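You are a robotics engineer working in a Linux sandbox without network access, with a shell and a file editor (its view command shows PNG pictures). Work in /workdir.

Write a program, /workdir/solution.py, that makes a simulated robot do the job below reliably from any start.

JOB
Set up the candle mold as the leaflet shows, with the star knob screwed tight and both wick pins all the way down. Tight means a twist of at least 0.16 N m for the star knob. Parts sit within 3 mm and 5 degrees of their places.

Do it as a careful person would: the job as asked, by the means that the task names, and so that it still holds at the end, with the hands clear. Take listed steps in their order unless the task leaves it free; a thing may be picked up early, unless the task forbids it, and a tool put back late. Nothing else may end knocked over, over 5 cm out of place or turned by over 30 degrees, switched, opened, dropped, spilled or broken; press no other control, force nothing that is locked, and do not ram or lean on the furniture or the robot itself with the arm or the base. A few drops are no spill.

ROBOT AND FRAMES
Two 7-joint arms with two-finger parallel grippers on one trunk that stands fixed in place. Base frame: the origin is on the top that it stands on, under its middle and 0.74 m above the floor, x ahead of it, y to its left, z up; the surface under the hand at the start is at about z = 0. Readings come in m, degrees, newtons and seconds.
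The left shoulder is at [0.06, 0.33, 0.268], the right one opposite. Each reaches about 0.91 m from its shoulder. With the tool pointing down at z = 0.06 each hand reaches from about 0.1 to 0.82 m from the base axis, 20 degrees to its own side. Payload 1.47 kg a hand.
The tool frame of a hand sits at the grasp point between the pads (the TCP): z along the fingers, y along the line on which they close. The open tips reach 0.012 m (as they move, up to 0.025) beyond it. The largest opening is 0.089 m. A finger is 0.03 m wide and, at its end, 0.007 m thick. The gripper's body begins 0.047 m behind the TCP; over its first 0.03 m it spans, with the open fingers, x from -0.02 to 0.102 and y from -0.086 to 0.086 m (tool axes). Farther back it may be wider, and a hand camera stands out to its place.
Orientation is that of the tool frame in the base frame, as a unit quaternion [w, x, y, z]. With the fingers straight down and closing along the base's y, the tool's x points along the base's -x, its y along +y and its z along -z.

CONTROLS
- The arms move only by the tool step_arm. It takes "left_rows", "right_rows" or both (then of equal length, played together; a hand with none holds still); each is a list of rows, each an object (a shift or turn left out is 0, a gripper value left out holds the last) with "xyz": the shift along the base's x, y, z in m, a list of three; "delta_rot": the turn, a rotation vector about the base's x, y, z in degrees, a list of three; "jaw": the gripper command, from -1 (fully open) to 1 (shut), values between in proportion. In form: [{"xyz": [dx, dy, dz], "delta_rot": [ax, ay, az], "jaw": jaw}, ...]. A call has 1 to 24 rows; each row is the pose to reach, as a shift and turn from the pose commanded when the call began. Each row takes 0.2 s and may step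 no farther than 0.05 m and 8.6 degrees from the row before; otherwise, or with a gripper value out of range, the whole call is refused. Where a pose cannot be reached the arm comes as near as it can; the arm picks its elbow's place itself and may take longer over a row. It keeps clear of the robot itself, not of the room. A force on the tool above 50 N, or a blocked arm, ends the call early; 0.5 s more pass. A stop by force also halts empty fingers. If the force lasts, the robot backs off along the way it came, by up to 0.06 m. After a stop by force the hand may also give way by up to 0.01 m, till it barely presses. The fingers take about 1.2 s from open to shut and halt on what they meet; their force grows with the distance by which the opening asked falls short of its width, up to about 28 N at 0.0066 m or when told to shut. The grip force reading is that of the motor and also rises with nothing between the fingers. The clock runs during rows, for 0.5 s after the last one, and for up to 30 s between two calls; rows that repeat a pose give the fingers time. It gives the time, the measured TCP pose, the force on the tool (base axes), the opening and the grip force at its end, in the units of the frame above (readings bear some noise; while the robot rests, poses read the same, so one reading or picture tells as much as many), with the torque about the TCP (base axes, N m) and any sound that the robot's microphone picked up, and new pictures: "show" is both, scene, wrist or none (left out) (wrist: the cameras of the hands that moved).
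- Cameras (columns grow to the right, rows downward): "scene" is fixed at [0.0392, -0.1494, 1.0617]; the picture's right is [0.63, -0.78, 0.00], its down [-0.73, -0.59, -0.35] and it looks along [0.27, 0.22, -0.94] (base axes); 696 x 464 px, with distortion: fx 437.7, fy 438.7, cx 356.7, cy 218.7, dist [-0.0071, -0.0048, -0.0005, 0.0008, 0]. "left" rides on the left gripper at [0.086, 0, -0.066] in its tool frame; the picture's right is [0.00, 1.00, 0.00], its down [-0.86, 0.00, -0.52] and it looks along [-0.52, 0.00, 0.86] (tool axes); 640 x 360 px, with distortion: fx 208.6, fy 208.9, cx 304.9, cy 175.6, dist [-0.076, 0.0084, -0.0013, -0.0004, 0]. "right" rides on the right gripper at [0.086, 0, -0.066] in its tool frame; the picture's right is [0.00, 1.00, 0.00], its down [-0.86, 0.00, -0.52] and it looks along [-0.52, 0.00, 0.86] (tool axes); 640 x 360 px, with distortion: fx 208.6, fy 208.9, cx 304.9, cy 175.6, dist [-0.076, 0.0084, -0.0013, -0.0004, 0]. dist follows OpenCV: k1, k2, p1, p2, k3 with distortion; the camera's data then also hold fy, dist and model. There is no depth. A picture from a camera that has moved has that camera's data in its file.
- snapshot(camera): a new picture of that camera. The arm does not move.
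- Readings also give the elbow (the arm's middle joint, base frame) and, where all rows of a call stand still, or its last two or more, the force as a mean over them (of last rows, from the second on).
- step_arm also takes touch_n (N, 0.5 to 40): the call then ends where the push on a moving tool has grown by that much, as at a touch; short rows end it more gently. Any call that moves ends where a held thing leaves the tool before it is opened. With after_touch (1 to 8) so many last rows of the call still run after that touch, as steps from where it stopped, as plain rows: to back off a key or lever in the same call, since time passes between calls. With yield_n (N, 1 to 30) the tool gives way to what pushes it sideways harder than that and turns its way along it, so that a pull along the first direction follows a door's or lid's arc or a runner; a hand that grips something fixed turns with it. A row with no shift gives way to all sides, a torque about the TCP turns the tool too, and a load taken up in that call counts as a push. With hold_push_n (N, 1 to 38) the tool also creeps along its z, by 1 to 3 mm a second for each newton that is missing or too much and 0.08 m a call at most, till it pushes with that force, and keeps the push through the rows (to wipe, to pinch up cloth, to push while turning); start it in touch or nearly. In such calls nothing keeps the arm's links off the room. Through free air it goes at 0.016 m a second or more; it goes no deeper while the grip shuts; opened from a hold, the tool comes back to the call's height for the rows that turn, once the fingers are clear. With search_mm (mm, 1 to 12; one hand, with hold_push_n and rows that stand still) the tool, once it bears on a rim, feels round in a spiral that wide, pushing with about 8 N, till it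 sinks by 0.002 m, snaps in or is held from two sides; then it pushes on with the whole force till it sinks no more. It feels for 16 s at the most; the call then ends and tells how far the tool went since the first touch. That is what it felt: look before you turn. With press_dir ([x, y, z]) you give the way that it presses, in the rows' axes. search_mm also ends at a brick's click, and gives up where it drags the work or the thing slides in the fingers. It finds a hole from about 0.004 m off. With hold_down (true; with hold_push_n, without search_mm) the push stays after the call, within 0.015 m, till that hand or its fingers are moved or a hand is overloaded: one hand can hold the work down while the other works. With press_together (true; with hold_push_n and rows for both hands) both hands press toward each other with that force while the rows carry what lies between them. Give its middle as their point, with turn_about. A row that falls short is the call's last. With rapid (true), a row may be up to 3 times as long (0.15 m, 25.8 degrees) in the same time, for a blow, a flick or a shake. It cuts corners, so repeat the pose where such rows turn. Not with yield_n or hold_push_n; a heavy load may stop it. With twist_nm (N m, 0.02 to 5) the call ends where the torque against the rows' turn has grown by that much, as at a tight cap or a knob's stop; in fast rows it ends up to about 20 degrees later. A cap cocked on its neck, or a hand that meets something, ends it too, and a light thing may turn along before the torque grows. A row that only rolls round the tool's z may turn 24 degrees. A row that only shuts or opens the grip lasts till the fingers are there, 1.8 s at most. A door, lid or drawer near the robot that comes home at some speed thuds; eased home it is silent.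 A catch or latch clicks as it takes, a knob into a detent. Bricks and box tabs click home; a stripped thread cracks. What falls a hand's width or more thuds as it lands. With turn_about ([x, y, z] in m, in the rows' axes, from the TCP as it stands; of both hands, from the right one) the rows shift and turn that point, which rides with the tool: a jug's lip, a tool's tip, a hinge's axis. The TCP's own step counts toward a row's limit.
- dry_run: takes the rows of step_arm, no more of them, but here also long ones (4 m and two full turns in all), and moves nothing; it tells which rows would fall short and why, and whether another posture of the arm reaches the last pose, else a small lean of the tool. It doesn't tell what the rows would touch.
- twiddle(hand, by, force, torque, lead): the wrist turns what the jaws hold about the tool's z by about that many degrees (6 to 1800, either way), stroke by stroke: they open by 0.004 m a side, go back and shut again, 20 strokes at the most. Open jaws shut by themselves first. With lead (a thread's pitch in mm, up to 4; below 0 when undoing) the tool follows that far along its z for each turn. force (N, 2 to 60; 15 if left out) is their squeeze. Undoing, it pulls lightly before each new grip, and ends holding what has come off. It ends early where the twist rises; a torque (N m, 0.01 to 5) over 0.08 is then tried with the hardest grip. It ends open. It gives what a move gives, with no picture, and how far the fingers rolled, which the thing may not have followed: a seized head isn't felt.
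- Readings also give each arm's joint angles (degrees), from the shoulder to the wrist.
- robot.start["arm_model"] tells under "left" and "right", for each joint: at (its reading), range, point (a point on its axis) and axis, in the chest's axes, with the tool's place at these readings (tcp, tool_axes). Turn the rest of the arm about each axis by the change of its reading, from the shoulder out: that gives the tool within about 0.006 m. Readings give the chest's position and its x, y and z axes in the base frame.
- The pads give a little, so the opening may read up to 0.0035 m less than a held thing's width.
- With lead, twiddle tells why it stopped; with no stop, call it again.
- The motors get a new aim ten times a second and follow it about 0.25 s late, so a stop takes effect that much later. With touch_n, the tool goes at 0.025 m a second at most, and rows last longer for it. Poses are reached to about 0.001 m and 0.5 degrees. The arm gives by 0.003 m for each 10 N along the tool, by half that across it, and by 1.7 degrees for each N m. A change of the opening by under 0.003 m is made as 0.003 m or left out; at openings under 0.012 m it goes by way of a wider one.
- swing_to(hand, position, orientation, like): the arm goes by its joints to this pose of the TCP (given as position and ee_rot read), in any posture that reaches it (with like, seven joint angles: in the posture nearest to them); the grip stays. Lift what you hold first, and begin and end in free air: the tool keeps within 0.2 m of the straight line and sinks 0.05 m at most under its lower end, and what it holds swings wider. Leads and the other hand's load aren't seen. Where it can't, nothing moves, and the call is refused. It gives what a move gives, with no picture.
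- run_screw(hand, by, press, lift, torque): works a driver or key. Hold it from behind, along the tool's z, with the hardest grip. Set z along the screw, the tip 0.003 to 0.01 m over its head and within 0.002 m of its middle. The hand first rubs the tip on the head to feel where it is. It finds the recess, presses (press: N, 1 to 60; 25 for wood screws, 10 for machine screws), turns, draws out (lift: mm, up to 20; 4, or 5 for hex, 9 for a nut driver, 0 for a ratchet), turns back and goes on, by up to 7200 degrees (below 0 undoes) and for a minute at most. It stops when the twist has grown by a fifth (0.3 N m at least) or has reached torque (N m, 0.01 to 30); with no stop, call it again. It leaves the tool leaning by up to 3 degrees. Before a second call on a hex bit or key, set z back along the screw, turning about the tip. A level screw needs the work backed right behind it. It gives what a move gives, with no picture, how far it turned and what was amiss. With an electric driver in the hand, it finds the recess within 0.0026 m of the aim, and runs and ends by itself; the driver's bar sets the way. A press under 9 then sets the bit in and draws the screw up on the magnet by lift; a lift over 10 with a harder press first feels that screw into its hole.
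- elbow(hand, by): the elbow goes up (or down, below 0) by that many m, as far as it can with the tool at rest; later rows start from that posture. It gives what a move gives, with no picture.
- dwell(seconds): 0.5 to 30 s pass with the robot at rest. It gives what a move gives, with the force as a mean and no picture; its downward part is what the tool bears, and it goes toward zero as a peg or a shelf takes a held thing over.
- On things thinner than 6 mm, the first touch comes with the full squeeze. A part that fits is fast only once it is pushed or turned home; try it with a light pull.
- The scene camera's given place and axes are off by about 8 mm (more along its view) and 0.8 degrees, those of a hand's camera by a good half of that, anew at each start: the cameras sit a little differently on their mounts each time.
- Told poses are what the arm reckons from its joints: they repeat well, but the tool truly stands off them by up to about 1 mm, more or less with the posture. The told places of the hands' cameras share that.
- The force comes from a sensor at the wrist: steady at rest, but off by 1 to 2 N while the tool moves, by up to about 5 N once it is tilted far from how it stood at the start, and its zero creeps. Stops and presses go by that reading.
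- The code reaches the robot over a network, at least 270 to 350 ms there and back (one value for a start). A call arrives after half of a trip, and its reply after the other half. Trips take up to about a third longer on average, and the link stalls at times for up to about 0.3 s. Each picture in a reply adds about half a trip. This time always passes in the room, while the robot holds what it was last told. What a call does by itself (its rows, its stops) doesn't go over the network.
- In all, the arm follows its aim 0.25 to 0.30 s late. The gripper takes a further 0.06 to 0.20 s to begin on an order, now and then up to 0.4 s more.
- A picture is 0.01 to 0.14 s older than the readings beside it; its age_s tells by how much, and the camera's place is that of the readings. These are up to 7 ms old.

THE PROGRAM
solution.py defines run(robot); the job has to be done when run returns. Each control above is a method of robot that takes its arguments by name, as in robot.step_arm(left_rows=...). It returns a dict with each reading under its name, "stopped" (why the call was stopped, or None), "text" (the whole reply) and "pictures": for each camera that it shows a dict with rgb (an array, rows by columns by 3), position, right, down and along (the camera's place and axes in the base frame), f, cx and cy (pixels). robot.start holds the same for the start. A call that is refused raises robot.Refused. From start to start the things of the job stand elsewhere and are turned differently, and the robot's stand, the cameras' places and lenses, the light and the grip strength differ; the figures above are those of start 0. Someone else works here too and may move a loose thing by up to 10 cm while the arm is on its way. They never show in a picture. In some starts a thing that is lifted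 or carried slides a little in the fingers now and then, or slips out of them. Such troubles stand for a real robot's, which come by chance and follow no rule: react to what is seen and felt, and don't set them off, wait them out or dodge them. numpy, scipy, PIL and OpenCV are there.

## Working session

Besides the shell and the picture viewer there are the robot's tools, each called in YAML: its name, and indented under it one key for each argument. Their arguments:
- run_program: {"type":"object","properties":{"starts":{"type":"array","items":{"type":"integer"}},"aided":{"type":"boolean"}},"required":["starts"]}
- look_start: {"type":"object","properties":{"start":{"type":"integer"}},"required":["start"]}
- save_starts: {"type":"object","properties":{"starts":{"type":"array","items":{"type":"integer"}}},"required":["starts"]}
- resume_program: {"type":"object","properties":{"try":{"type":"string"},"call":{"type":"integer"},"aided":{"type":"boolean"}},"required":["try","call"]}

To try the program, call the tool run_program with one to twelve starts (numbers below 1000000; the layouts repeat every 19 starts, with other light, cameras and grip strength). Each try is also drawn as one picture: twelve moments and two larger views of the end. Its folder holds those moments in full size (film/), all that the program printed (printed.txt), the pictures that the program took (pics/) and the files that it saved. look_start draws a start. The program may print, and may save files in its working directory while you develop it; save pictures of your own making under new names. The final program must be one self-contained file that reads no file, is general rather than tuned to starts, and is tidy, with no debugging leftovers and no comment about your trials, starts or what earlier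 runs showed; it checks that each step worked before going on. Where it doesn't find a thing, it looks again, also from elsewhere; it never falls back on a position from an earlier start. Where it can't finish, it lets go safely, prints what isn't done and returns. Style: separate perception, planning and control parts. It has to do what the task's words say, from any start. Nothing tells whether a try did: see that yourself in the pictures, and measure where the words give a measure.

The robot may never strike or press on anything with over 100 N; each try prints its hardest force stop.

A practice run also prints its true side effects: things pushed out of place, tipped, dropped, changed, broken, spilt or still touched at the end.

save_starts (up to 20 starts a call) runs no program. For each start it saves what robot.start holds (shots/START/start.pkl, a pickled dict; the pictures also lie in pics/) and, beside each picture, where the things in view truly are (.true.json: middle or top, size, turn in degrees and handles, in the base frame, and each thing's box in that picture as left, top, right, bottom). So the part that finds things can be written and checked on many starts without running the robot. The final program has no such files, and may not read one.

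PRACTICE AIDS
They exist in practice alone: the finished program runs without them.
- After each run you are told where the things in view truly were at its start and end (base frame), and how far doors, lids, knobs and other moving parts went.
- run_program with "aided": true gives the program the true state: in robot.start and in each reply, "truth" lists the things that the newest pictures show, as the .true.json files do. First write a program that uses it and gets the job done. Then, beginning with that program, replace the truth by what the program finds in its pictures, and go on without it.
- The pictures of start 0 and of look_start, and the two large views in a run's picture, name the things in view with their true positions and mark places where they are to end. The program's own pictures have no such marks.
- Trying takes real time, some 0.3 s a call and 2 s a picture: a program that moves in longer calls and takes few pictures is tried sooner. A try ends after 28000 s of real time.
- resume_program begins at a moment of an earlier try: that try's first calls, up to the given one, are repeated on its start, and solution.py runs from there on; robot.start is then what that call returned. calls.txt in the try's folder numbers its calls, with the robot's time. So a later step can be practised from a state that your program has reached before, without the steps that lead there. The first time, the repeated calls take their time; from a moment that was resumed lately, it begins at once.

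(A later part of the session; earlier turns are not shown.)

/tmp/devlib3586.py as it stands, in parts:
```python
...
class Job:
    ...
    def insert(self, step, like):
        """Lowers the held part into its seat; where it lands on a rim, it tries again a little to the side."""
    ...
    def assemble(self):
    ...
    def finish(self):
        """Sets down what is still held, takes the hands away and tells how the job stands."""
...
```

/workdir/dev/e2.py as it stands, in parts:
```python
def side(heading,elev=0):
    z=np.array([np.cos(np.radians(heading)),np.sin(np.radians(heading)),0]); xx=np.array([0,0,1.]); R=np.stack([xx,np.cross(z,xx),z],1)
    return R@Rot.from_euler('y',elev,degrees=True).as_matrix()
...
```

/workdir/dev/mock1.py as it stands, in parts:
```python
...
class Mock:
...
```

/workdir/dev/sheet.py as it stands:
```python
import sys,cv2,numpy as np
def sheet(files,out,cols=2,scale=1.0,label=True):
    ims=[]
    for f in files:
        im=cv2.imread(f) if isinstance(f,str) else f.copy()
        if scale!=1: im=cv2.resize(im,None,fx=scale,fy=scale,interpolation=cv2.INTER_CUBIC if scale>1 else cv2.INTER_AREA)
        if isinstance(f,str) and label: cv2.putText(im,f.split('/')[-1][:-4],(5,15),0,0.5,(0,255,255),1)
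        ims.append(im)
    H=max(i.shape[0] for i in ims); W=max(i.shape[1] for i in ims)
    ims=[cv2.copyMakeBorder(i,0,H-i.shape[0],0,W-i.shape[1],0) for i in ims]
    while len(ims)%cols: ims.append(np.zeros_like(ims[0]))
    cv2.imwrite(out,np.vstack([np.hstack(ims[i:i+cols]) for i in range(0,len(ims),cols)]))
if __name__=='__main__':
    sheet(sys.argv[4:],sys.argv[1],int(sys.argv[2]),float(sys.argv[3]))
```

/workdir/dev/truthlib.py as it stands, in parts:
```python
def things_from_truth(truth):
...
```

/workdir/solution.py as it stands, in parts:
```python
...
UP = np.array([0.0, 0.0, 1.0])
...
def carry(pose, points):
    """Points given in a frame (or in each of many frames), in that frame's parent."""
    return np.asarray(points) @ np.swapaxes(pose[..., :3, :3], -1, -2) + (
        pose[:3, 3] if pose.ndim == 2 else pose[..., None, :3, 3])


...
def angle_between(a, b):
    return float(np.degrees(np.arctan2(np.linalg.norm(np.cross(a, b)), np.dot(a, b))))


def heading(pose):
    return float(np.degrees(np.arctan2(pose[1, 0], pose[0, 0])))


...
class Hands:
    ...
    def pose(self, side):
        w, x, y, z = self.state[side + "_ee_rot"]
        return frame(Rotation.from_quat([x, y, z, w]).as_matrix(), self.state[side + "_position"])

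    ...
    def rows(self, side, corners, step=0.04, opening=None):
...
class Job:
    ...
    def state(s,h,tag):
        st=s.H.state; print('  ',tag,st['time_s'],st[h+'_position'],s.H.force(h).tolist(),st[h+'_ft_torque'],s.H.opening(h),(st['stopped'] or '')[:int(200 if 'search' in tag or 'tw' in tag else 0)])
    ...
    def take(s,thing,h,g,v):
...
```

```bash
cd /workdir/dev && cat mock1.py data.py; cat e4.py | head -80; cat truthlib.py; ls /workdir/runs /workdir/dev
```

```text
"""Offline closed-loop mock: kinematics, crude contacts, flat renderer. usage: mock1.py start[:trouble] ..."""
import sys,pickle,json,time,glob,cv2,numpy as np
sys.path.insert(0,'/workdir/dev')
from data import S
from scipy.spatial.transform import Rotation
TILT={(8,'seal'):178,(10,'seal'):-2,(13,'knob'):-10,(16,'seal'):87,(18,'knob'):23}
def all_truth(st):
    d={}
    for k in (st%19,st%19+19):
      for f in glob.glob(f'/workdir/shots/{k}/pics/*.true.json'):
        for x in json.load(open(f))['things']: d[(x['name'],tuple(np.round(x['centre'],2)))]=x
    return list(d.values())
PAINT=dict(metal=(150,150,150),red=(190,40,35),yellow=(235,200,70),slate=(55,57,65),blue=(40,110,210),pale=(225,225,222)); PAINT['not mat']=(165,140,115)
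class Mock:
    class Refused(Exception): pass
    def __init__(s,st,trouble='',seed=0):
        s.rng=np.random.default_rng(st+1000*seed); s.trouble=trouble
        s.start=pickle.load(open(f'/workdir/shots/{st}/start.pkl','rb')); s.things=[]
        for t in S.things_from_truth(all_truth(st)):
            if any(u.kind==t.kind and np.linalg.norm(u.middle-t.middle)<0.02 for u in s.things): continue
            if t.kind in('seal','knob') and t.tilt>3:
                h=TILT.get((st%19,t.kind))
                if h is None:
                    b=min([u for u in S.things_from_truth(all_truth(st)) if u.kind=='board'],key=lambda u:np.linalg.norm(u.middle-t.centre)); d=t.centre-b.middle; h=np.degrees(np.arctan2(d[1],d[0])); h=90*round(h/90)
                t.pose=S.shift(*t.centre)@S.spin('z',h)@S.spin('y',t.raw['tilt'])@S.spin('z',30)@S.shift(z=-t.height/2)
            s.things.append(t)
        s.base=[t for t in s.things if t.kind=='base'][0]; s.base.pose=S.moved(s.base.pose,(0,0,-s.base.pose[2,3]))
        s.table=(-0.1,0.65,-0.5,0.7) if s.base.pose[0,3]<0.35 else (-0.1,1.05,-0.39,0.38)
        s.arms={h:S.Arm(h,s.start) for h in S.SIDES}; s.q={h:np.array(s.start[h+'_joint angles']) for h in S.SIDES}; s.op={h:0.0889 for h in S.SIDES}
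        s.mount={h:S.Mount(np.array([0.086,0,-0.066]),S.nudged(np.eye(4),s.rng.normal(size=6)*np.r_[[0.004]*3,[0.007]*3],np.zeros(3))) for h in S.SIDES}
        s.held={}; s.t=0; s.force=0; s.twist=0; s.knob=None; s.seated=[]; s.pics=0; s.carried=0; s.log=[]; s.side='left'
        s.start.update(s.out()); s.start['pictures']={h:s.picture(h,False) for h in S.SIDES}
    def tool(s,h): return s.arms[h].tool(s.q[h])
    def out(s,stopped=None):
        o=dict(stopped=stopped,time_s=round(s.t,1),text='')
        for h in S.SIDES:
            T=s.tool(h); x,y,z,w=Rotation.from_matrix(T[:3,:3]).as_quat()
            o.update({h+'_position':T[:3,3].round(4).tolist(),h+'_ee_rot':[w,x,y,z],h+'_joint angles':s.q[h].round(1).tolist(),h+'_opening':s.op[h],h+'_contact_force':[0,0,s.force],h+'_ft_torque':[0,0,s.twist]})
        return o
    def picture(s,h,draw=True):
        T=s.tool(h); R=T[:3,:3]@np.array([[0,1,0],[-0.8572,0,-0.515],[-0.515,0,0.8572]]).T
        p=dict(position=S.carry(T,[0.086,0,-0.066]),right=R[:,0],down=R[:,1],along=R[:,2],f=208.6,fy=208.6,cx=305.,cy=176.,dist=[0]*5,rgb=np.zeros((360,640,3),np.uint8))
        if not draw: return p
        V=S.View(p,s.mount[h],T,s.op[h]); im=np.zeros((1080,1920,3),np.uint8); im[:]=(140,105,75); C=S.invert(V.camera); eye=V.camera[:3,3]
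        def fill(P,col):
            L=S.carry(C,P)
            if L[:,2].max()<0.02: return
            if L[:,2].min()<0.02:
                a=L[L[:,2]>=0.02][:,None]; b=L[L[:,2]<0.02][None]; L=np.vstack([a[:,0],(a+(b-a)*((a[...,2:]-0.02)/(a[...,2:]-b[...,2:]))).reshape(-1,3)])
            u=((L[:,:2]/L[:,2:]*208.6+(305,176))+0.5)*3-0.5
            cv2.fillConvexPoly(im,np.int32(np.round(cv2.convexHull(np.float32(u))*16)),col,8,4)
        fill(S.lattice(s.table[:2],s.table[2:],(0,)),(70,113,108)); items=[]
        for t in s.things:
            if t.kind in('board','base'):
                if t.kind=='board': fill(t.points(),PAINT['not mat']); continue
                fill(S.carry(t.pose,S.slab(0.17,0.076,0.01,0,0.012)),(120,120,120)); fill(S.carry(t.pose,S.RIMS['base'][0][0]),(225,225,228))
                for r in S.RIMS['base'][1:]: fill(S.carry(t.pose,r[0]),(175,175,178))
            for i,(paint,l) in enumerate(S.LUMPS[t.kind]):
                P=S.carry(t.pose,l); lv=1 if t.kind=='seal' and t in s.seated else 0
                items.append((np.linalg.norm(P.mean(0)-eye)+lv-0.2*(t.kind in('yoke','knob','pin') and P[:,2].mean()>0.1)-0.1*(t.kind in('knob','pin') and P[:,2].mean()>0.118),P,PAINT[paint],t if i==len(S.LUMPS[t.kind])-1 or t.kind=='yoke' else None))
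        for so in V.hand: items.append((np.linalg.norm(so.pose[:3,3]-eye)-0.3,so.surface(),(35,35,35),None))
        for _,P,col,t in sorted(items,key=lambda x:-x[0]):
            fill(P,col)
            if t and t.kind!='base':
                for rim,face,side in S.RIMS.get(t.kind,[]):
                    R_=S.carry(t.pose,rim)
                    if face*t.pose[:3,2]@(eye-R_.mean(0))>0: fill(R_,(240,240,240) if side>0 else (25,22,22))
        im=cv2.GaussianBlur(cv2.resize(im,(640,360),interpolation=cv2.INTER_AREA),(0,0),0.6)
        p['rgb']=np.uint8(np.clip(im+s.rng.normal(size=im.shape)*2,0,255)); s.pics+=1; s.last=p['rgb']
        return p
    def snapshot(s,camera): s.t+=0.5; return dict(pictures={camera:s.picture(camera)},stopped=None)
    def sync(s):
        for h,(t,pl) in s.held.items():
            if t is not s.knob: t.pose=s.tool(h)@pl
    def check(s,h,path,what):
        held=s.held.get(h); T=s.arms[h].tool(path)
        near=[t for t in s.things if not(held and t is held[0])]
        sp=S.Space(s.arms[h],[x for t in near for x in t.solids()],s.arms[S.OTHER[h]],s.q[S.OTHER[h]]); sp.other_radii=sp.other_radii-0.06
        g=min(sp.hand_gaps(T,s.op[h]).min()+0.002,sp.link_gaps(path).min()+0.01)
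        if held and what=='swing': g=min(g,sp.load_gaps(T,S.Thing(held[0].kind,held[1])).min()+0.003)
        if g<-0.0025: print(f'   !! collision {what} {h} {g*1000:.1f} mm at t={s.t:.0f}')
    def events(s,h,goal):
        kind,_,what=s.trouble.partition('.')
        if h in s.held and s.held[h][0].kind==kind and what.startswith('drop'):
            t,_=s.held.pop(h); s.op[h]=0; s.trouble=''; att=what[4:] or '0'
            R=S.spin('z',s.rng.uniform(0,360))@(S.spin('x',float(att)) if kind=='yoke' else S.spin('y',float(att))@S.spin('z',30))
            for _ in range(200):
                p=t.middle*(1,1,0)+s.rng.normal(size=3)*(0.08,0.08,0); u=S.Thing(kind,R); u.pose=S.moved(R,p-u.middle*(1,1,0)-(0,0,u.points()[:,2].min()))
                if all(x.distance(u.points()).min()>0.005 for o in s.things if o is not t for x in o.solids()) and s.table[2]+0.08<p[1]<s.table[3]-0.08 and 0.2<p[0]<s.table[1]-0.08: break
            t.pose=u.pose; print('   [dropped at',p.round(2),']'); return 'the thing left the hand'
        if h in s.held and s.held[h][0].kind==kind and what=='slide':
            t,pl=s.held[h]; s.held[h]=(t,S.invert(s.tool(h))@S.moved(t.pose,(0,0,-0.004))); s.trouble=''; print('   [slid]')
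        if what=='move':
            for t in s.things:
                if t.kind==kind and t not in s.seated and np.linalg.norm((t.middle-goal)[:2])<0.06 and goal[2]<0.3 and (kind!='base' or h in s.held):
                    for _ in range(200):
                        a=s.rng.uniform(0,6.3); d=s.rng.uniform(0.03,0.1); N=S.nudged(np.eye(4),np.array([d*np.cos(a),d*np.sin(a),0,0,0,s.rng.normal()*0.3]),t.middle*(1,1,0)); u=S.Thing(kind,N@t.pose)
                        if kind!='base': u.pose[2,3]-=u.points()[:,2].min()
                        P=np.vstack([x.surface() for x in u.solids()])
                        if all(x.distance(P).min()>0.005 for o in s.things if o is not t and o not in s.seated for x in o.solids()) and u.middle[0]>0.17:
                            t.pose=u.pose
                            for o in s.seated if kind=='base' else (): o.pose=N@o.pose
                            print('   [moved by %.0f mm]'%(d*1000)); break
                    s.trouble=''; break
    def swing_to(s,hand,position,orientation,like):
        path=np.linspace(s.q[hand],like,20); s.check(hand,path,'swing'); s.t+=1.5+np.abs(path[0]-path[-1]).max()/60
        s.q[hand]=np.array(like); s.sync(); st=s.events(hand,np.array(position)); s.sync(); return s.out(st)
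    def floor(s,t):
        """lowest height for the held thing's lowest point"""
        P=t.points(); low=P[P[:,2]<P[:,2].min()+0.001].mean(0); end=t.pose[:3,3] if t.tilt<90 else S.carry(t.pose,[0,0,S.TUBE_LENGTH]); loc=S.carry(S.invert(s.base.pose),end)
        if abs(loc[0])<0.085 and abs(loc[1])<0.038:
            e=np.hypot(abs(loc[0])-(0 if t.kind in('yoke','knob') else 0.045),loc[1]); s.err=e; ok=e<{'tube':0.002,'seal':0.002}.get(t.kind,0.0013)
            return S.SEAT_HEIGHT[t.kind]+(0 if ok and t.kind!='knob' else S.ENTRY_DEPTH[t.kind]),ok
        return 0.0,False
    def goto(s,h,poses):
        path=s.arms[h].follow(s.q[h],poses)
        if path is None:
            lo,hi=s.arms[h].low.copy(),s.arms[h].high.copy(); s.arms[h].low=lo-5; s.arms[h].high=hi+5; path=s.arms[h].follow(s.q[h],poses); s.arms[h].low,s.arms[h].high=lo,hi
        if path is None: print('   !! fell short',h,s.t); return
        s.check(h,path,'move'); s.q[h]=path[-1]; s.sync()
    def step_arm(s,**k):
        st=None; s.force=0; s.twist=0
        for h in S.SIDES:
            rows=k.get(h+'_rows')
            if rows is None: continue
            assert 1<=len(rows)<=24,len(rows)
            X=np.array([[0]*6]+[list(r.get('xyz',[0,0,0]))+list(r.get('delta_rot',[0,0,0])) for r in rows],float); d=np.diff(X,axis=0); T=s.tool(h)
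            assert np.linalg.norm(d[:,:3],axis=1).max()<=0.05 and (np.linalg.norm(d[:,3:],axis=1).max()<=8.6 or np.abs(np.cross(d[:,3:],T[:3,2])).max()<0.01 and np.abs(d[:,3:]).max()<=24)
            s.t+=0.9+0.2*len(rows)
            ps=[S.frame(Rotation.from_rotvec(x[3:],degrees=True).as_matrix()@T[:3,:3],T[:3,3]+x[:3]) for x in X[1:]]
            held=s.held.get(h)
            if 'hold_push_n' in k and not X[:,3:].any(): ps=[S.moved(T,(0,0,-0.01))]
            if held and held[0] is s.knob:
                if X[-1,2]>0 and not X[-1,3:].any(): s.force=-3; continue
                if s.tight and 'twist_nm' in k: s.twist=0.23; st='twist'; continue
            elif held and ps[-1][2,3]<T[2,3]:
                u=S.Thing(held[0].kind,ps[-1]@held[1]); f,ok=s.floor(u); over=f-u.points()[:,2].min()
                if over>0:
                    if 'touch_n' not in k and 'hold_push_n' not in k: print('   !! rammed',over)
                    ps=[S.moved(ps[-1],(0,0,over))]; st='touch'; s.log.append(f'{held[0].kind[:2]}{s.err*1000:.1f}') if f>0 and 'touch_n' in k else 0
            if held and held[0].kind=='knob' and s.knob is None and 'hold_push_n' in k and X[-1,3:].any() and s.floor(held[0])[1]: s.knob=held[0]; s.tight=False
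            if 'jaw' in rows[-1]:
                s.t+=1; want=(1-rows[-1]['jaw'])/2*0.0889
                if want>s.op[h]:
                    s.op[h]=want
                    if held:
                        t=s.held.pop(h)[0]; f,ok=s.floor(t); t.pose=S.moved(t.pose,(0,0,(f-t.points()[:,2].min()) if t is not s.knob else 0))
                        if ok and t not in s.seated:
                            loc=S.invert(s.base.pose)@t.pose; t.pose=s.base.pose@S.nearest_twin(t.kind,S.seat_of(t.kind,0 if t.kind in('yoke','knob') else np.sign(loc[0,3])),loc,t.kind=='knob'); s.seated.append(t)
                        elif not ok and t.tilt<(60 if t.kind=='seal' else 25): t.pose=S.shift(*t.pose[:2,3],f)@S.spin('z',S.heading(t.pose))
                        elif not ok: print('   [left tilted %.0f]'%t.tilt)
                elif not held:
                    old=s.op[h]; s.op[h]=want; best=None
                    for t in s.things if want==0 else ():
                        if t.kind in S.SEAT_HEIGHT:
                            P=S.lattice(np.linspace(-0.015,0.015,7),np.arange(-old/2,old/2,0.0005),(0.006,0.012,0.018)); ins=np.min([x.distance(S.carry(T,P)) for x in t.solids()],0)<0
                            if ins.any(): best=(t,P[ins,1].min(),P[ins,1].max())
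                    if best:
                        t,a,b=best; s.op[h]=b-a if t.kind!='knob' else 0.032; s.held[h]=(t,S.shift(y=-(a+b)/2)@S.invert(T)@t.pose); s.sync()
                        if t in s.seated and t is not s.knob: s.seated.remove(t)
            s.goto(h,ps)
        return s.out(st)
    def twiddle(s,hand,by,lead,torque):
        s.t+=110; assert s.knob; T=s.tool(hand); s.held.pop(hand,None); s.op[hand]=0.048; d=s.knob.pose[2,3]-S.SEAT_HEIGHT['knob']
        s.knob.pose=s.base.pose@S.seat_of('knob',0)@S.spin('z',S.heading(T)-S.heading(s.base.pose)); s.goto(hand,[S.moved(T,(0,0,-d))]); s.tight=True
        return s.out('the twist at the wrist rose to the torque asked for')
if __name__=='__main__':
    for a in sys.argv[1:]:
        st,_,tr=a.partition(':'); m=Mock(int(st),tr); t0=time.time(); print('==',a,flush=True); J=S.Job(m); plans=[]
        take=J.take
        def logged(t): plans.append(f'{t.part.kind[:2]}:{t.take.side[0]}{t.grasp.pitch}({t.cost:.0f})'+'*'*(not t.goal.on_mold)); take(t)
        J.take=logged; J.assemble(); J.finish()
        print('  ',' '.join(plans),'|',' '.join(m.log),f'| seated {len(m.seated)} sim {m.t:.0f} pics {m.pics} cpu {time.time()-t0:.0f}',flush=True); cv2.imwrite('/tmp/last.png',m.last[:,:,::-1])
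import pickle,glob,sys,json,numpy as np,cv2
sys.path.insert(0,'/workdir/dev')
from sheet import sheet
np.set_printoptions(precision=4,suppress=True,linewidth=200)
def load(run):
    fs=sorted(glob.glob(f'/workdir/runs/{run}/view*.pkl'))
    return [pickle.load(open(f,'rb')) for f in fs] if fs else pickle.load(open(f'/workdir/runs/{run}/log.pkl','rb'))
def tile(ims,cols,out):
    ims=list(ims)
    while len(ims)%cols: ims.append(np.zeros_like(ims[0]))
    cv2.imwrite(out,np.vstack([np.hstack(ims[i:i+cols]) for i in range(0,len(ims),cols)])[:,:,::-1])
RUNS=sorted(r.split('/')[-1] for r in glob.glob('/workdir/runs/009*'))
import subprocess,importlib.util
def lib():
    src=''.join(open(f).read() for f in sorted(glob.glob('/workdir/dev/src/[0-5]*.py')))+open('/workdir/dev/truthlib.py').read()
    import os,types; m=types.ModuleType('devlib'); f='/tmp/devlib%d.py'%os.getpid(); open(f,'w').write(src); sys.modules['devlib']=m; exec(compile(src,f,'exec'),m.__dict__); return m
S=lib()
def tool_of(v,side=None):
    side=side or v['side']; w,x,y,z=v['state'][side+'_ee_rot']; return S.frame(S.Rotation.from_quat([x,y,z,w]).as_matrix(),v['state'][side+'_position'])
def new_mounts(): return {h:S.Mount(np.array([0.086,0,-0.066])) for h in S.SIDES}
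def view_of(v,mounts): return S.View(v['pic'],mounts[v['side']],tool_of(v),v['state'][v['side']+'_opening'])
def draw(view,things,reach=3,zoom=1,box=None,others=()):
    im=view.rgb; x0=y0=0
    if box is not None:
        c=view.pixels(box[0][None])[0]; x0=int(np.clip(c[0]-box[1],0,640-2*box[1])); y0=int(np.clip(c[1]-box[2],0,360-2*box[2])); im=im[y0:y0+2*box[2],x0:x0+2*box[1]]
    im=cv2.resize(im,None,fx=zoom,fy=zoom,interpolation=cv2.INTER_CUBIC)
    mem=[(t,k,p,[s.at(p) for s in S.SOLIDS[k]]) for t in list(things)+[o for o in others if o not in things] for k,p in t.members()]
    for t,k,p,own in mem:
        if k=='holder' or t not in things: continue
        P,sl,off,sure=S.find_edges(view,k,p,[s for m in mem if m[3] is not own for s in m[3]],reach)
        if len(P):
            for u,o,s in zip((view.pixels(P)-(x0,y0)+0.5)*zoom-0.5,off,sure):
                good=s*np.exp(-o*o/2); cv2.circle(im,tuple(np.round(u).astype(int).tolist()),int(zoom>2),(0,255,0) if good>0.4 else (255,0,255),-1)
    return im

import pickle,time
STEPS=[("seal",-1),("seal",1),("tube",-1),("tube",1),("yoke",0),("knob",0),("pin",-1),("pin",1)]
OTHER={'left':'right','right':'left'}
def down(x,y,z,yaw,pitch=0): return shift(x,y,z)@spin('z',yaw)@spin('x',180)@spin('y',pitch)
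class Job:
    def __init__(s,robot):
        s.H=Hands(robot); s.robot=robot; s.arms={h:Arm(h,robot.start) for h in SIDES}; s.log=[]
        s.things=things_from_truth(robot.start['truth']); s.placed=[]; s.parked=set()
    def shot(s,h,tag):
        o=s.H.call('snapshot',camera=h)
        s.log.append(dict(tag=tag,side=h,pic=o['pictures'][h],state={k:v for k,v in s.H.state.items() if k not in('pictures','text','truth','arm_model')},truth=o['truth']))
        pickle.dump(s.log[-1],open('view%03d.pkl'%len(s.log),'wb')); s.log[-1]=None
        seen=things_from_truth(o['truth'])
        for t in seen:
            if t.kind=='holder': continue
            same=[u for u in s.things if u.kind==t.kind]
            n={'seal':2,'tube':2,'pin':2,'board':2}.get(t.kind,1)
            d=[np.linalg.norm(u.pose[:3,3]-t.pose[:3,3]) for u in same]
            if len(same)<n and min(d+[1])>0.03: s.things.append(t); continue
            u=same[int(np.argmin(d))]
            if u is getattr(s,'held',None): s.truth_held=t
            if t.kind in('seal','pin') or (t.kind=='tube' and t.tilt<45): u.pose=frame(u.pose[:3,:3] if u.tilt<1 else None,t.pose[:3,3])
            else: u.pose=t.pose
        return o
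    @property
    def base(s): return [t for t in s.things if t.kind=='base'][0]
    def space(s,h,without=None,joints=None):
        return Space(s.arms[h],[t for t in s.things if t is not without],s.arms[OTHER[h]],s.H.joints(OTHER[h]) if joints is None else joints)
    def travel(s,h,q,without=None,load=None):
        barred=[]; s.parked.discard(h)
        for k in range(4):
            path=plan_swings(s.space(h,without),s.H.joints(h),q,s.H.opening(h),load,barred)
            if path is None: raise Trouble('no way')
            try:
                for n in path: a=s.H.joints(h); s.H.swing(s.arms[h],n)
                return
            except Trouble as e: print('refused',h,a.tolist(),n.round(1).tolist(),e); barred.append((a,n))
        raise Trouble('no way')
    def posture(s,h,T):
        qs=s.arms[h].postures(T); return qs[np.argmin(s.arms[h].strain(qs))]
    def park_joints(s,h):
        g=1 if h=='left' else -1
        return s.posture(h,down(0.2,g*0.6,0.40,g*60))
    def park(s,h):
        if h not in s.parked: s.travel(h,s.park_joints(h)); s.parked.add(h)
    def state(s,h,tag):
        st=s.H.state; print('  ',tag,st['time_s'],st[h+'_position'],s.H.force(h).tolist(),st[h+'_ft_torque'],s.H.opening(h),(st['stopped'] or '')[:int(200 if 'search' in tag or 'tw' in tag else 0)])
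    def survey(s):
        s.H.call('step_arm',**{h+'_rows':[{'xyz':[0,0,(0.38-s.H.pose(h)[2,3])*k/3]} for k in (1,2,3)] for h in SIDES})
        for h,g in (('right',-1),('left',1)):
            s.park(OTHER[h])
            for T in (down(0.32,g*0.2,0.38,0,15),down(0.5,0,0.38,-g*90,15)):
                s.travel(h,s.posture(h,T)); s.shot(h,'survey')
            b=s.base.pose
            yaw0=np.degrees(np.arctan2(b[1,3]-g*0.33,b[0,3]-0.06))
            for dy in (-100,0,100):
                T=down(b[0,3],b[1,3],0.20,yaw0+dy)@shift(-0.03)
                qs=s.arms[h].postures(T)
                if not len(qs): print('no cal pose'); continue
                try: s.travel(h,s.posture(h,T)); s.shot(h,'cal')
                except Trouble as e: print('cal',h,dy,e)
    def plan(s,thing,goals,entry,grasps):
        best=None; kind=thing.kind; twins=twins_of(kind)
        spaces={h:s.space(h,thing,s.park_joints(OTHER[h])) for h in SIDES}
        for g in sorted(grasps,key=lambda g:g.cost):
            if best and g.cost+0.5>best[0]: break
            for h in SIDES:
                take=best_visit(spaces[h],kind,thing.pose@twins,g,s.H.joints(h),True,0.05 if kind=='pin' else 0.02)
                put=take and best_visit(spaces[h],kind,goals@twins,g,take.joints,False,entry)
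                if put and (best is None or g.cost+take.cost+put.cost<best[0]): best=(g.cost+take.cost+put.cost,h,g,take,put)
        return best
    def take(s,thing,h,g,v):
        s.park(OTHER[h]); s.travel(h,v.joints); was=thing.pose.copy(); s.shot(h,thing.kind+' hover')
        if np.linalg.norm(was[:3,3]-thing.pose[:3,3])>0.005: raise Trouble('moved')
        s.H.move(h,[v.way_in[1]],opening=g.wide); s.shot(h,thing.kind+' near')
        if np.linalg.norm(was[:3,3]-thing.pose[:3,3])>0.005: s.H.move(h,[v.way_in[0]]); raise Trouble('moved')
        s.H.move(h,[v.way_in[2]],touch_n=5); s.state(h,'at'); s.H.grip(h,0); s.state(h,'shut')
        s.H.move(h,v.way_out); s.held=thing
        thing.pose=s.H.pose(h)@invert(g.pose); s.shot(h,thing.kind+' lifted')

def things_from_truth(truth):
    out=[]
    for t in truth:
        kind=t['name'].split()[-1]; c=np.array(t['centre']); R=spin('z',t['yaw'])
        if kind=='leaflet': T=shift(c[0],c[1])@R@shift(y=-0.0965)
        elif kind=='board': T=shift(c[0],c[1])@R
        else: T=shift(*c)@R@spin('x',t['tilt'] if t['tilt']>3 else 0)@shift(z=-t['size'][2]/2)
        out.append(Thing(kind,T)); out[-1].centre=c; out[-1].height=t['size'][2]; out[-1].raw={k:t[k] for k in('centre','yaw','tilt')}
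        if kind=='pin' and abs(c[2]-0.07)<0.003: out.append(Thing('holder',shift(c[0],c[1])))
    return out
/workdir/dev:
build.sh
c1.py
data.py
e1.py
e2.py
e3.py
e4.py
e5.py
e6.py
kin0.py
mock0.py
mock1.py
p1.py
p10.py
p11.py
p12.py
p13.py
p14.py
p2.py
p3.py
p4.py
p5.py
p6.py
p7.py
p8.py
p9.py
sheet.py
src
t1.py
t2.py
t3.py
t4.py
t5.py
truthlib.py
vlib.py
xlib.py

/workdir/runs:
002_start13
004_start0
005_start1
006_start20
006_start9
007_start10
007_start5
007_start7
008_start7
009_start19
009_start21
009_start22
009_start23
009_start27
009_start29
009_start32
009_start35
009_start37
010_start5
010_start7
```

```bash
cd /workdir/dev && cat > dbg.py <<'EOF'


# ---- development only: logging
import pickle, time, traceback
LOG = open('log.txt', 'w')
def say(*a): print(*a, file=LOG, flush=True)
def r1(v, k=1000, n=1): return np.round(np.array(v, float) * k, n).tolist()
class Spy:
    def __init__(s, robot):
        s.r = robot; s.start = robot.start; s.Refused = robot.Refused; s.state = robot.start; s.n = 0; s.calls = 0; s.truth = []
    def __getattr__(s, name):
        def call(**k):
            try: o = getattr(s.r, name)(**k)
            except s.r.Refused as e: say('   REFUSED', name, e); raise
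            s.calls += 1
            if 'left_position' in o: s.state = o
            if name == 'snapshot':
                s.n += 1; s.truth = o.get('truth', [])
                pickle.dump(dict(tag='', side=k['camera'], pic=o['pictures'][k['camera']], truth=s.truth, state={a: b for a, b in s.state.items() if a not in ('pictures', 'text', 'truth', 'arm_model')}), open('view%03d.pkl' % s.n, 'wb'))
                say(f'   c{s.calls} view{s.n}')
            else:
                h = k.get('hand') or ('left' if 'left_rows' in k else 'right'); rows = k.get(h + '_rows'); d = ''
                if rows: d = f"{len(rows)}x " + ' '.join(f"{a}={r1(b) if a == 'xyz' else r1(b, 1, 2)}" for a, b in rows[-1].items() if a != 'delta_rot' or np.abs(b).max() > 0.05)
                opts = {a: b for a, b in k.items() if a not in ('hand', 'position', 'orientation', 'like', 'press_dir') and not a.endswith('_rows')}
                say(f"   c{s.calls} t{o['time_s']:.0f} {name[:5]} {h[0]} {d} {opts or ''} -> {r1(o[h + '_position'])} F{o[h + '_contact_force']} Tz{o[h + '_ft_torque'][2]} op{o[h + '_opening'] * 1000:.1f} {(o['stopped'] or '')[:110]}" + (' SOUND ' + str(o.get('sound') or o.get('sounds')) if o.get('sound') or o.get('sounds') else ''))
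            return o
        return call
def err_of(spy, thing):
    out = []
    for t in things_from_truth(spy.truth):
        if t.kind == thing.kind:
            c = carry(thing.pose, [0, 0, t.height / 2]); out.append((np.linalg.norm(c - t.centre), r1(c - t.centre), round(thing.tilt, 1), t.raw['tilt'], round((heading(thing.pose) - t.raw['yaw'] + 30) % 60 - 30, 1)))
    return min(out)[1:] if out else None
def run(robot):
    spy = Spy(robot); job = Job(spy); plans = []; t0 = time.process_time()
    def wrap(name, before=None, after=None):
        f = getattr(job, name)
        def g(*a):
            say('>>', name, before(*a) if before else '')
            try: o = f(*a)
            except Trouble as e: say('!!', name, type(e).__name__, e); raise
            if after: say('<<', name, after(o, *a))
            return o
        setattr(job, name, g)
    def taking(t):
        plans.append(f'{t.part.kind[:2]}:{t.take.side[0]}{t.grasp.pitch}' + '*' * (not t.goal.on_mold)); return plans[-1], round(t.cost, 1)
    wrap('take', taking); wrap('deliver'); wrap('set_down'); wrap('search'); wrap('insert'); wrap('tighten', None, lambda o, *a: job.knob_tight)
    wrap('lower', None, lambda o, *a: round(o * 1000, 1)); wrap('thread_takes', None, lambda o: o)
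    wrap('survey', None, lambda o: [(t.kind, r1(t.pose[:3, 3], n=0), round(t.tilt)) for t in job.scene.things])
    wrap('look_at', None, lambda o, t, *a: (t.kind, err_of(spy, t), round(job.scene.shares.get(t, -1), 2)))
    wrap('check_hold', None, lambda o, v: (err_of(spy, job.scene.held), job.scene.fits))
    job.report = lambda k, share, T: say('report', k, round(share, 2), r1(T[:3, 3]), round(angle_between(T[:3, 2], UP), 1))
    try:
        job.assemble(); job.finish()
    except Exception:
        traceback.print_exc(file=LOG); LOG.flush(); raise
    print(' '.join(plans), 'cpu', round(time.process_time() - t0))
EOF
cat > build.sh <<'EOF'
#!/bin/bash
# build.sh: development build; build.sh final: the program alone
cd /workdir
if [ "$1" = final ]; then cat dev/src/[0-5]*.py > solution.py; else cat dev/src/[0-5]*.py dev/truthlib.py dev/dbg.py "$@" > solution.py; fi
python3 -m py_compile solution.py && wc -l solution.py
EOF
./build.sh; mkdir -p /tmp/mk && cd /tmp/mk && export OMP_NUM_THREADS=1 && cat > t.py <<'EOF'
import sys; sys.path.insert(0,'/workdir/dev'); sys.path.insert(0,'/workdir')
import mock1, solution
solution.run(mock1.Mock(7))
EOF
python3 t.py; head -70 log.txt | cut -c1-200
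```

```text
1903 solution.py
The mold is set up.
se:l0 se:l30 tu:r0 tu:r-10 yo:r0 kn:l0 pi:r0 pi:r0 cpu 65
>> survey 
   c1 t4 step_ l 5x xyz=[0.0, 0.0, 96.4]  -> [298.4, 651.5, 380.0] F[0, 0, 0] Tz0 op88.9 
   c2 t7 swing l   -> [200.0, 600.0, 400.0] F[0, 0, 0] Tz0 op88.9 
   c3 t12 swing r   -> [320.0, -200.0, 380.0] F[0, 0, 0] Tz0 op88.9 
   c4 view1
   c5 t15 swing r   -> [500.0, 0.0, 380.0] F[0, 0, 0] Tz0 op88.9 
   c6 view2
   c7 t18 swing r   -> [466.1, -264.0, 425.9] F[0, 0, 0] Tz0 op88.9 
   c8 t20 swing r   -> [200.0, -600.0, 400.0] F[0, 0, 0] Tz0 op88.9 
   c9 t23 swing l   -> [320.0, 200.0, 380.0] F[0, 0, 0] Tz0 op88.9 
   c10 view3
   c11 t26 swing l   -> [500.0, -0.0, 380.0] F[0, 0, 0] Tz0 op88.9 
   c12 view4
   c13 t29 swing l   -> [279.1, 135.0, 200.0] F[0, 0, 0] Tz0 op88.9 
   c14 view5
   c15 t33 swing l   -> [233.6, 141.0, 200.0] F[0, 0, 0] Tz0 op88.9 
   c16 view6
   c17 t37 swing l   -> [235.6, 95.1, 200.0] F[0, 0, 0] Tz0 op88.9 
   c18 view7
   c19 t40 swing l   -> [200.0, 600.0, 400.0] F[0, 0, 0] Tz0 op88.9 
   c20 t43 swing r   -> [468.9, -284.4, 425.9] F[0, 0, 0] Tz0 op88.9 
   c21 t45 swing r   -> [224.8, 136.3, 200.0] F[0, 0, 0] Tz0 op88.9 
   c22 view8
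   c23 t49 swing r   -> [238.3, 92.4, 200.0] F[0, 0, 0] Tz0 op88.9 
   c24 view9
   c25 t53 swing r   -> [279.3, 113.3, 200.0] F[0, 0, 0] Tz0 op88.9 
   c26 view10
<< survey [('leaflet', [409.0, 139.0, -0.0], 0), ('base', [250.0, 120.0, 0.0], 0), ('board', [260.0, 325.0, -0.0], 0), ('board', [260.0, -125.0, -0.0], 0), ('tube', [265.0, 370.0, 9.0], 0), ('tube', [
>> take ('se:l0', np.float64(3.3))
   c27 t56 swing r   -> [470.9, -309.3, 425.9] F[0, 0, 0] Tz0 op88.9 
   c28 t58 swing r   -> [200.0, -600.0, 400.0] F[0, 0, 0] Tz0 op88.9 
   c29 t61 swing l   -> [465.7, 262.4, 425.9] F[0, 0, 0] Tz0 op88.9 
   c30 t63 swing l   -> [168.0, -127.9, 175.0] F[0, 0, 0] Tz0 op88.9 
>> look_at 
   c31 view11
<< look_at ('seal', None, np.float64(1.0))
   c32 t66 step_ l 3x xyz=[9.1, -38.9, -99.3] jaw=-0.53  -> [177.1, -166.8, 75.7] F[0, 0, 0] Tz0 op68.0 
>> look_at 
   c33 view12
<< look_at ('seal', None, np.float64(1.0))
   c34 t69 step_ l 7x xyz=[-0.4, -2.3, -41.1] delta_rot=[0.56, -0.34, -0.12] {'touch_n': 5} -> [176.7, -169.1, 34.6] F[0, 0, 0] Tz0 op68.0 
   c35 t71 step_ l 1x jaw=1.0  -> [176.7, -169.1, 34.6] F[0, 0, 0] Tz0 op49.5 
   c36 t73 step_ l 5x xyz=[-9.2, 38.9, 139.3] delta_rot=[-0.56, 0.34, 0.12]  -> [167.5, -130.1, 173.9] F[0, 0, 0] Tz0 op49.5 
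   c37 view13
>> check_hold 
<< check_hold (None, [np.float64(0.85), np.float64(0.76), np.float64(0.68), np.float64(0.59)])
>> deliver 
   c38 t76 swing l   -> [229.3, 160.1, 175.0] F[0, 0, 0] Tz0 op49.5 
>> look_at 
   c39 view14
>> check_hold 
<< check_hold (None, [np.float64(0.85), np.float64(0.76), np.float64(0.68), np.float64(0.59)])
<< look_at ('base', None, np.float64(0.92))
   c40 t78 step_ l 4x xyz=[-0.0, 0.1, -127.1]  -> [229.3, 160.2, 47.9] F[0, 0, 0] Tz0 op49.5 
>> insert 
>> look_at 
   c41 view15
>> check_hold 
<< check_hold (None, [np.float64(0.89), np.float64(0.8), np.float64(0.71), np.float64(0.62)])
<< look_at ('base', None, np.float64(0.73))
   c42 t80 step_ l 1x xyz=[0.0, -0.1, -7.3]  -> [229.3, 160.1, 40.6] F[0, 0, 0] Tz0 op49.5 
>> lower 
   c43 t82 step_ l 8x xyz=[0.0, 0.0, -8.0] {'touch_n': 3} -> [229.3, 160.1, 35.8] F[0, 0, 0] Tz0 op49.5 touch
   c44 t84 step_ l 3x  {'hold_push_n': 5} -> [229.3, 160.1, 35.8] F[0, 0, 0] Tz0 op49.5 touch
<< lower 0.2
   c45 t86 step_ l 1x jaw=-0.53  -> [229.3, 160.1, 35.8] F[0, 0, 0] Tz0 op68.0 
   c46 t87 step_ l 3x xyz=[0.0, -0.0, 40.0]  -> [229.3, 160.1, 75.8] F[0, 0, 0] Tz0 op68.0 
   c47 view16
report seal 0.99 [0.4, -0.1, 0.3] 0.2
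   c48 t89 step_ l 3x xyz=[-0.0, -0.1, 99.2]  -> [229.3, 160.0, 175.0] F[0, 0, 0] Tz0 op68.0 
```

run_program:
  starts: [7,2,3,1,14,11]
  aided: true

```text
start 7: the program ran to its end; ended at 185 s after 71 calls; force stops 0; side effects: none; picture: runs/011_start7/film.png
truly, at the start (base frame, m): mold base middle [0.25, 0.12, 0.062], turned -63.0 degrees; mold seal middle [0.205, 0.283, 0.018], turned -90.0 degrees; mold tube middle [0.265, 0.37, 0.052], turned -90.0 degrees; wick pin middle [0.273, 0.281, 0.07], turned -90.0 degrees; mold seal middle [0.177, -0.169, 0.018], turned -154.0 degrees; mold tube middle [0.252, -0.175, 0.052], turned 81.0 degrees; wick pin middle [0.271, -0.081, 0.07], turned -90.0 degrees; mold yoke middle [0.332, 0.325, 0.018], turned -90.0 degrees; star knob middle [0.224, -0.094, 0.021], turned -164.0 degrees; star knob board middle [0.26, -0.125, 0.025], turned -90.0 degrees; candle mold leaflet middle [0.505, 0.151, 0.133], turned -83.0 degrees; yoke board middle [0.26, 0.325, 0.025], turned -90.0 degrees
truly, at the end (base frame, m): mold base middle [0.25, 0.12, 0.062], turned -63.0 degrees; mold seal middle [0.1, 0.18, 0.009], turned -16.0 degrees; mold tube middle [0.265, 0.37, 0.052], turned -90.0 degrees; wick pin middle [0.273, 0.281, 0.07], turned -90.0 degrees; mold seal middle [0.271, 0.079, 0.019], turned -179.0 degrees; mold tube middle [0.252, -0.175, 0.052], turned 81.0 degrees; mold yoke middle [0.332, 0.325, 0.018], turned -90.0 degrees
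At the seal: no free way was found for the left arm.
At the seal: no free way was found for the left arm.
At the seal: no free way was found for the left arm.
At the seal: no free way was found for the left arm.
At the seal: no free way was found for the left arm.
At the seal: no free way was found for the left arm.
At the seal: no free way was found for the left arm.
At the seal: no free way was found for the left arm.
At the seal: no free way was found for the left arm.
At the seal: no free way was found for the left arm.
Not done: a seal is not fitted, a tube is not fitted, a tube is not fitted, a yoke is not fitted, a knob is not fitted, a pin is not fitted, a pin is not fitted, the knob is not tight.
se:l10 se:l0 se:l10 se:l40 cpu 57

start 2: the program ran to its end; ended at 182 s after 62 calls; force stops 0; side effects: none; picture: runs/011_start2/film.png
truly, at the start (base frame, m): mold base middle [0.493, -0.043, 0.062], turned 7.0 degrees; mold seal middle [0.317, -0.095, 0.018], turned 0.0 degrees; mold tube middle [0.23, -0.035, 0.052], turned 0.0 degrees; wick pin middle [0.319, -0.027, 0.07], turned 0.0 degrees; mold seal middle [0.7, 0.029, 0.018], turned 94.0 degrees; mold tube middle [0.778, -0.114, 0.052], turned -131.0 degrees; wick pin middle [0.681, -0.025, 0.07], turned -5.0 degrees; mold yoke middle [0.275, 0.032, 0.018], turned 0.0 degrees; star knob middle [0.764, 0.008, 0.021], turned 58.0 degrees; candle mold leaflet middle [0.544, 0.224, 0.133], turned -11.0 degrees; yoke board middle [0.275, -0.04, 0.025], turned 0.0 degrees; star knob board middle [0.724, -0.04, 0.025], turned -5.0 degrees
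truly, at the end (base frame, m): mold base middle [0.493, -0.043, 0.062], turned 7.0 degrees; mold seal middle [0.317, -0.095, 0.018], turned 0.0 degrees; mold tube middle [0.23, -0.035, 0.052], turned 0.0 degrees; wick pin middle [0.319, -0.027, 0.07], turned 0.0 degrees; mold seal middle [0.538, -0.038, 0.019], turned 30.0 degrees; mold tube middle [0.778, -0.114, 0.052], turned -131.0 degrees; wick pin middle [0.681, -0.025, 0.07], turned -5.0 degrees; mold yoke middle [0.275, 0.032, 0.018], turned 0.0 degrees; star knob middle [0.764, 0.008, 0.021], turned 58.0 degrees
At the seal: things at the seal are not as they were.
At the seal: things at the seal are not as they were.
At the seal: no way was found to take the seal.
At the seal: no way was found to take the seal.
At the seal: no way was found to take the seal.
At the seal: no way was found to take the seal.
At the seal: no way was found to take the seal.
At the seal: no way was found to take the seal.
At the seal: no way was found to take the seal.
At the seal: no way was found to take the seal.
At the seal: no way was found to take the seal.
At the seal: no way was found to take the seal.
Not done: a seal is not fitted, a tube is not fitted, a tube is not fitted, a yoke is not fitted, a knob is not fitted, a pin is not fitted, a pin is not fitted, the knob is not tight.
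se:l0 se:l0 se:l10 cpu 314

start 3: the program ran to its end; ended at 170 s after 57 calls; force stops 0; side effects: none; picture: runs/011_start3/film.png
truly, at the start (base frame, m): mold base middle [0.48, -0.043, 0.062], turned 2.0 degrees; mold seal middle [0.267, -0.095, 0.018], turned 0.0 degrees; mold tube middle [0.18, -0.035, 0.052], turned 0.0 degrees; wick pin middle [0.269, -0.027, 0.07], turned 0.0 degrees; mold seal middle [0.662, -0.084, 0.018], turned 120.0 degrees; mold tube middle [0.811, -0.157, 0.024], turned -129.0 degrees; wick pin middle [0.64, -0.028, 0.07], turned 0.0 degrees; mold yoke middle [0.225, 0.032, 0.018], turned 0.0 degrees; star knob middle [0.702, 0.044, 0.021], turned -121.0 degrees; candle mold leaflet middle [0.539, 0.223, 0.133], turned -11.0 degrees; yoke board middle [0.225, -0.04, 0.025], turned 0.0 degrees; star knob board middle [0.684, -0.039, 0.025], turned 0.0 degrees
truly, at the end (base frame, m): mold base middle [0.48, -0.043, 0.062], turned 2.0 degrees; mold seal middle [0.267, -0.095, 0.018], turned 0.0 degrees; mold tube middle [0.18, -0.035, 0.052], turned 0.0 degrees; wick pin middle [0.269, -0.027, 0.07], turned 0.0 degrees; mold seal middle [0.525, -0.042, 0.019], turned 157.0 degrees; mold tube middle [0.811, -0.157, 0.024], turned -129.0 degrees; wick pin middle [0.64, -0.028, 0.07], turned 0.0 degrees; mold yoke middle [0.225, 0.032, 0.018], turned 0.0 degrees; star knob middle [0.702, 0.044, 0.021], turned -121.0 degrees
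At the seal: things at the seal are not as they were.
At the seal: no way was found to take the seal.
At the seal: no way was found to take the seal.
At the seal: no way was found to take the seal.
At the seal: no way was found to take the seal.
At the seal: no way was found to take the seal.
At the seal: no way was found to take the seal.
At the seal: no way was found to take the seal.
At the seal: no way was found to take the seal.
At the seal: no way was found to take the seal.
Not done: a seal is not fitted, a tube is not fitted, a tube is not fitted, a yoke is not fitted, a knob is not fitted, a pin is not fitted, a pin is not fitted, the knob is not tight.
se:r0 se:l0 cpu 264

start 1: the program ran to its end; ended at 591 s after 230 calls; force stops 0; side effects: none; picture: runs/011_start1/film.png
truly, at the start (base frame, m): mold base middle [0.509, 0.045, 0.062], turned -179.0 degrees; mold seal middle [0.683, 0.095, 0.018], turned 180.0 degrees; mold tube middle [0.77, 0.035, 0.052], turned 180.0 degrees; wick pin middle [0.681, 0.027, 0.07], turned 180.0 degrees; mold seal middle [0.31, 0.101, 0.018], turned 179.0 degrees; mold tube middle [0.211, 0.101, 0.052], turned 158.0 degrees; wick pin middle [0.311, 0.033, 0.07], turned 179.0 degrees; mold yoke middle [0.725, -0.032, 0.018], turned 180.0 degrees; star knob middle [0.213, -0.003, 0.021], turned -21.0 degrees; candle mold leaflet middle [0.596, -0.202, 0.133], turned 171.0 degrees; star knob board middle [0.267, 0.047, 0.025], turned 179.0 degrees; yoke board middle [0.725, 0.04, 0.025], turned 180.0 degrees
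truly, at the end (base frame, m): mold base middle [0.509, 0.046, 0.062], turned -179.0 degrees; mold seal middle [0.554, 0.048, 0.019], turned 88.0 degrees; mold tube middle [0.554, 0.048, 0.062], turned -153.0 degrees; wick pin middle [0.554, 0.047, 0.08], turned -131.0 degrees; mold seal middle [0.464, 0.046, 0.019], turned 60.0 degrees; mold tube middle [0.464, 0.047, 0.062], turned 52.0 degrees; wick pin middle [0.464, 0.046, 0.08], turned 123.0 degrees; mold yoke middle [0.509, 0.046, 0.108], turned -179.0 degrees; star knob middle [0.509, 0.046, 0.128], turned -70.0 degrees
At the tube: things at the tube are not as they were.
Not done: the knob is not tight.
se:r0 se:l10 tu:r0 tu:r0 tu:l20 yo:r10 kn:l0 pi:l0 pi:l0 cpu 62

start 14: the program ran to its end; ended at 1042 s after 551 calls; force stops 0; side effects: none; picture: runs/011_start14/film.png
truly, at the start (base frame, m): mold base middle [0.251, 0.115, 0.062], turned -73.0 degrees; mold seal middle [0.205, 0.283, 0.018], turned -90.0 degrees; mold tube middle [0.265, 0.37, 0.052], turned -90.0 degrees; wick pin middle [0.273, 0.281, 0.07], turned -90.0 degrees; mold seal middle [0.158, -0.104, 0.016], turned -31.0 degrees; mold tube middle [0.418, -0.203, 0.024], turned -100.0 degrees; wick pin middle [0.271, -0.081, 0.07], turned -90.0 degrees; mold yoke middle [0.332, 0.325, 0.018], turned -90.0 degrees; star knob middle [0.265, -0.193, 0.021], turned -7.0 degrees; candle mold leaflet middle [0.492, 0.151, 0.133], turned -85.0 degrees; star knob board middle [0.26, -0.125, 0.025], turned -90.0 degrees; yoke board middle [0.26, 0.325, 0.025], turned -90.0 degrees
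truly, at the end (base frame, m): mold base middle [0.253, 0.118, 0.062], turned -71.0 degrees; mold seal middle [0.268, 0.076, 0.019], turned -101.0 degrees; mold tube middle [0.238, 0.161, 0.062], turned -79.0 degrees; wick pin middle [0.268, 0.076, 0.08], turned -48.0 degrees; mold seal middle [0.238, 0.161, 0.019], turned 49.0 degrees; mold tube middle [0.268, 0.077, 0.062], turned 157.0 degrees; wick pin middle [0.238, 0.161, 0.08], turned -26.0 degrees; mold yoke middle [0.253, 0.118, 0.108], turned -71.0 degrees; star knob middle [0.253, 0.118, 0.128], turned -168.0 degrees
At the tube: the tube slipped out.
At the pin: the pin does not go in.
At the pin: the pin does not go in.
At the pin: the pin does not go in.
Not done: the knob is not tight.
se:l10 se:l40 tu:r-10 tu:r0 tu:l-50 yo:r0 kn:l0 pi:r0 pi:r0 cpu 103

start 11: the program ran to its end; ended at 661 s after 273 calls; force stops 0; side effects: none; picture: runs/011_start11/film.png
truly, at the start (base frame, m): mold base middle [0.482, -0.049, 0.062], turned 1.0 degrees; mold seal middle [0.317, -0.095, 0.018], turned 0.0 degrees; mold tube middle [0.23, -0.035, 0.052], turned 0.0 degrees; wick pin middle [0.319, -0.027, 0.07], turned 0.0 degrees; mold seal middle [0.727, -0.124, 0.018], turned 59.0 degrees; mold tube middle [0.743, -0.033, 0.052], turned 50.0 degrees; wick pin middle [0.681, -0.029, 0.07], turned 0.0 degrees; mold yoke middle [0.275, 0.032, 0.018], turned 0.0 degrees; star knob middle [0.762, 0.043, 0.021], turned 101.0 degrees; candle mold leaflet middle [0.599, 0.2, 0.133], turned 4.0 degrees; yoke board middle [0.275, -0.04, 0.025], turned 0.0 degrees
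truly, at the end (base frame, m): mold base middle [0.482, -0.05, 0.062], turned 1.0 degrees; mold seal middle [0.438, -0.051, 0.019], turned 57.0 degrees; mold tube middle [0.528, -0.049, 0.062], turned 71.0 degrees; wick pin middle [0.528, -0.049, 0.08], turned 34.0 degrees; mold seal middle [0.528, -0.049, 0.019], turned 178.0 degrees; mold tube middle [0.438, -0.051, 0.062], turned 62.0 degrees; wick pin middle [0.438, -0.051, 0.08], turned 61.0 degrees; mold yoke middle [0.483, -0.05, 0.108], turned 1.0 degrees; star knob middle [0.482, -0.05, 0.128], turned 171.0 degrees
At the seal: things at the seal are not as they were.
At the tube: things at the tube are not as they were.
The knob does not show well in the hand.
The knob does not show well in the hand.
The knob does not show well in the hand.
Not done: the knob is not tight.
se:l0 se:r10 se:l0 tu:l0 tu:r10 tu:r10 yo:r0 kn:l10* kn:r0 pi:r0 pi:r0 cpu 86
```

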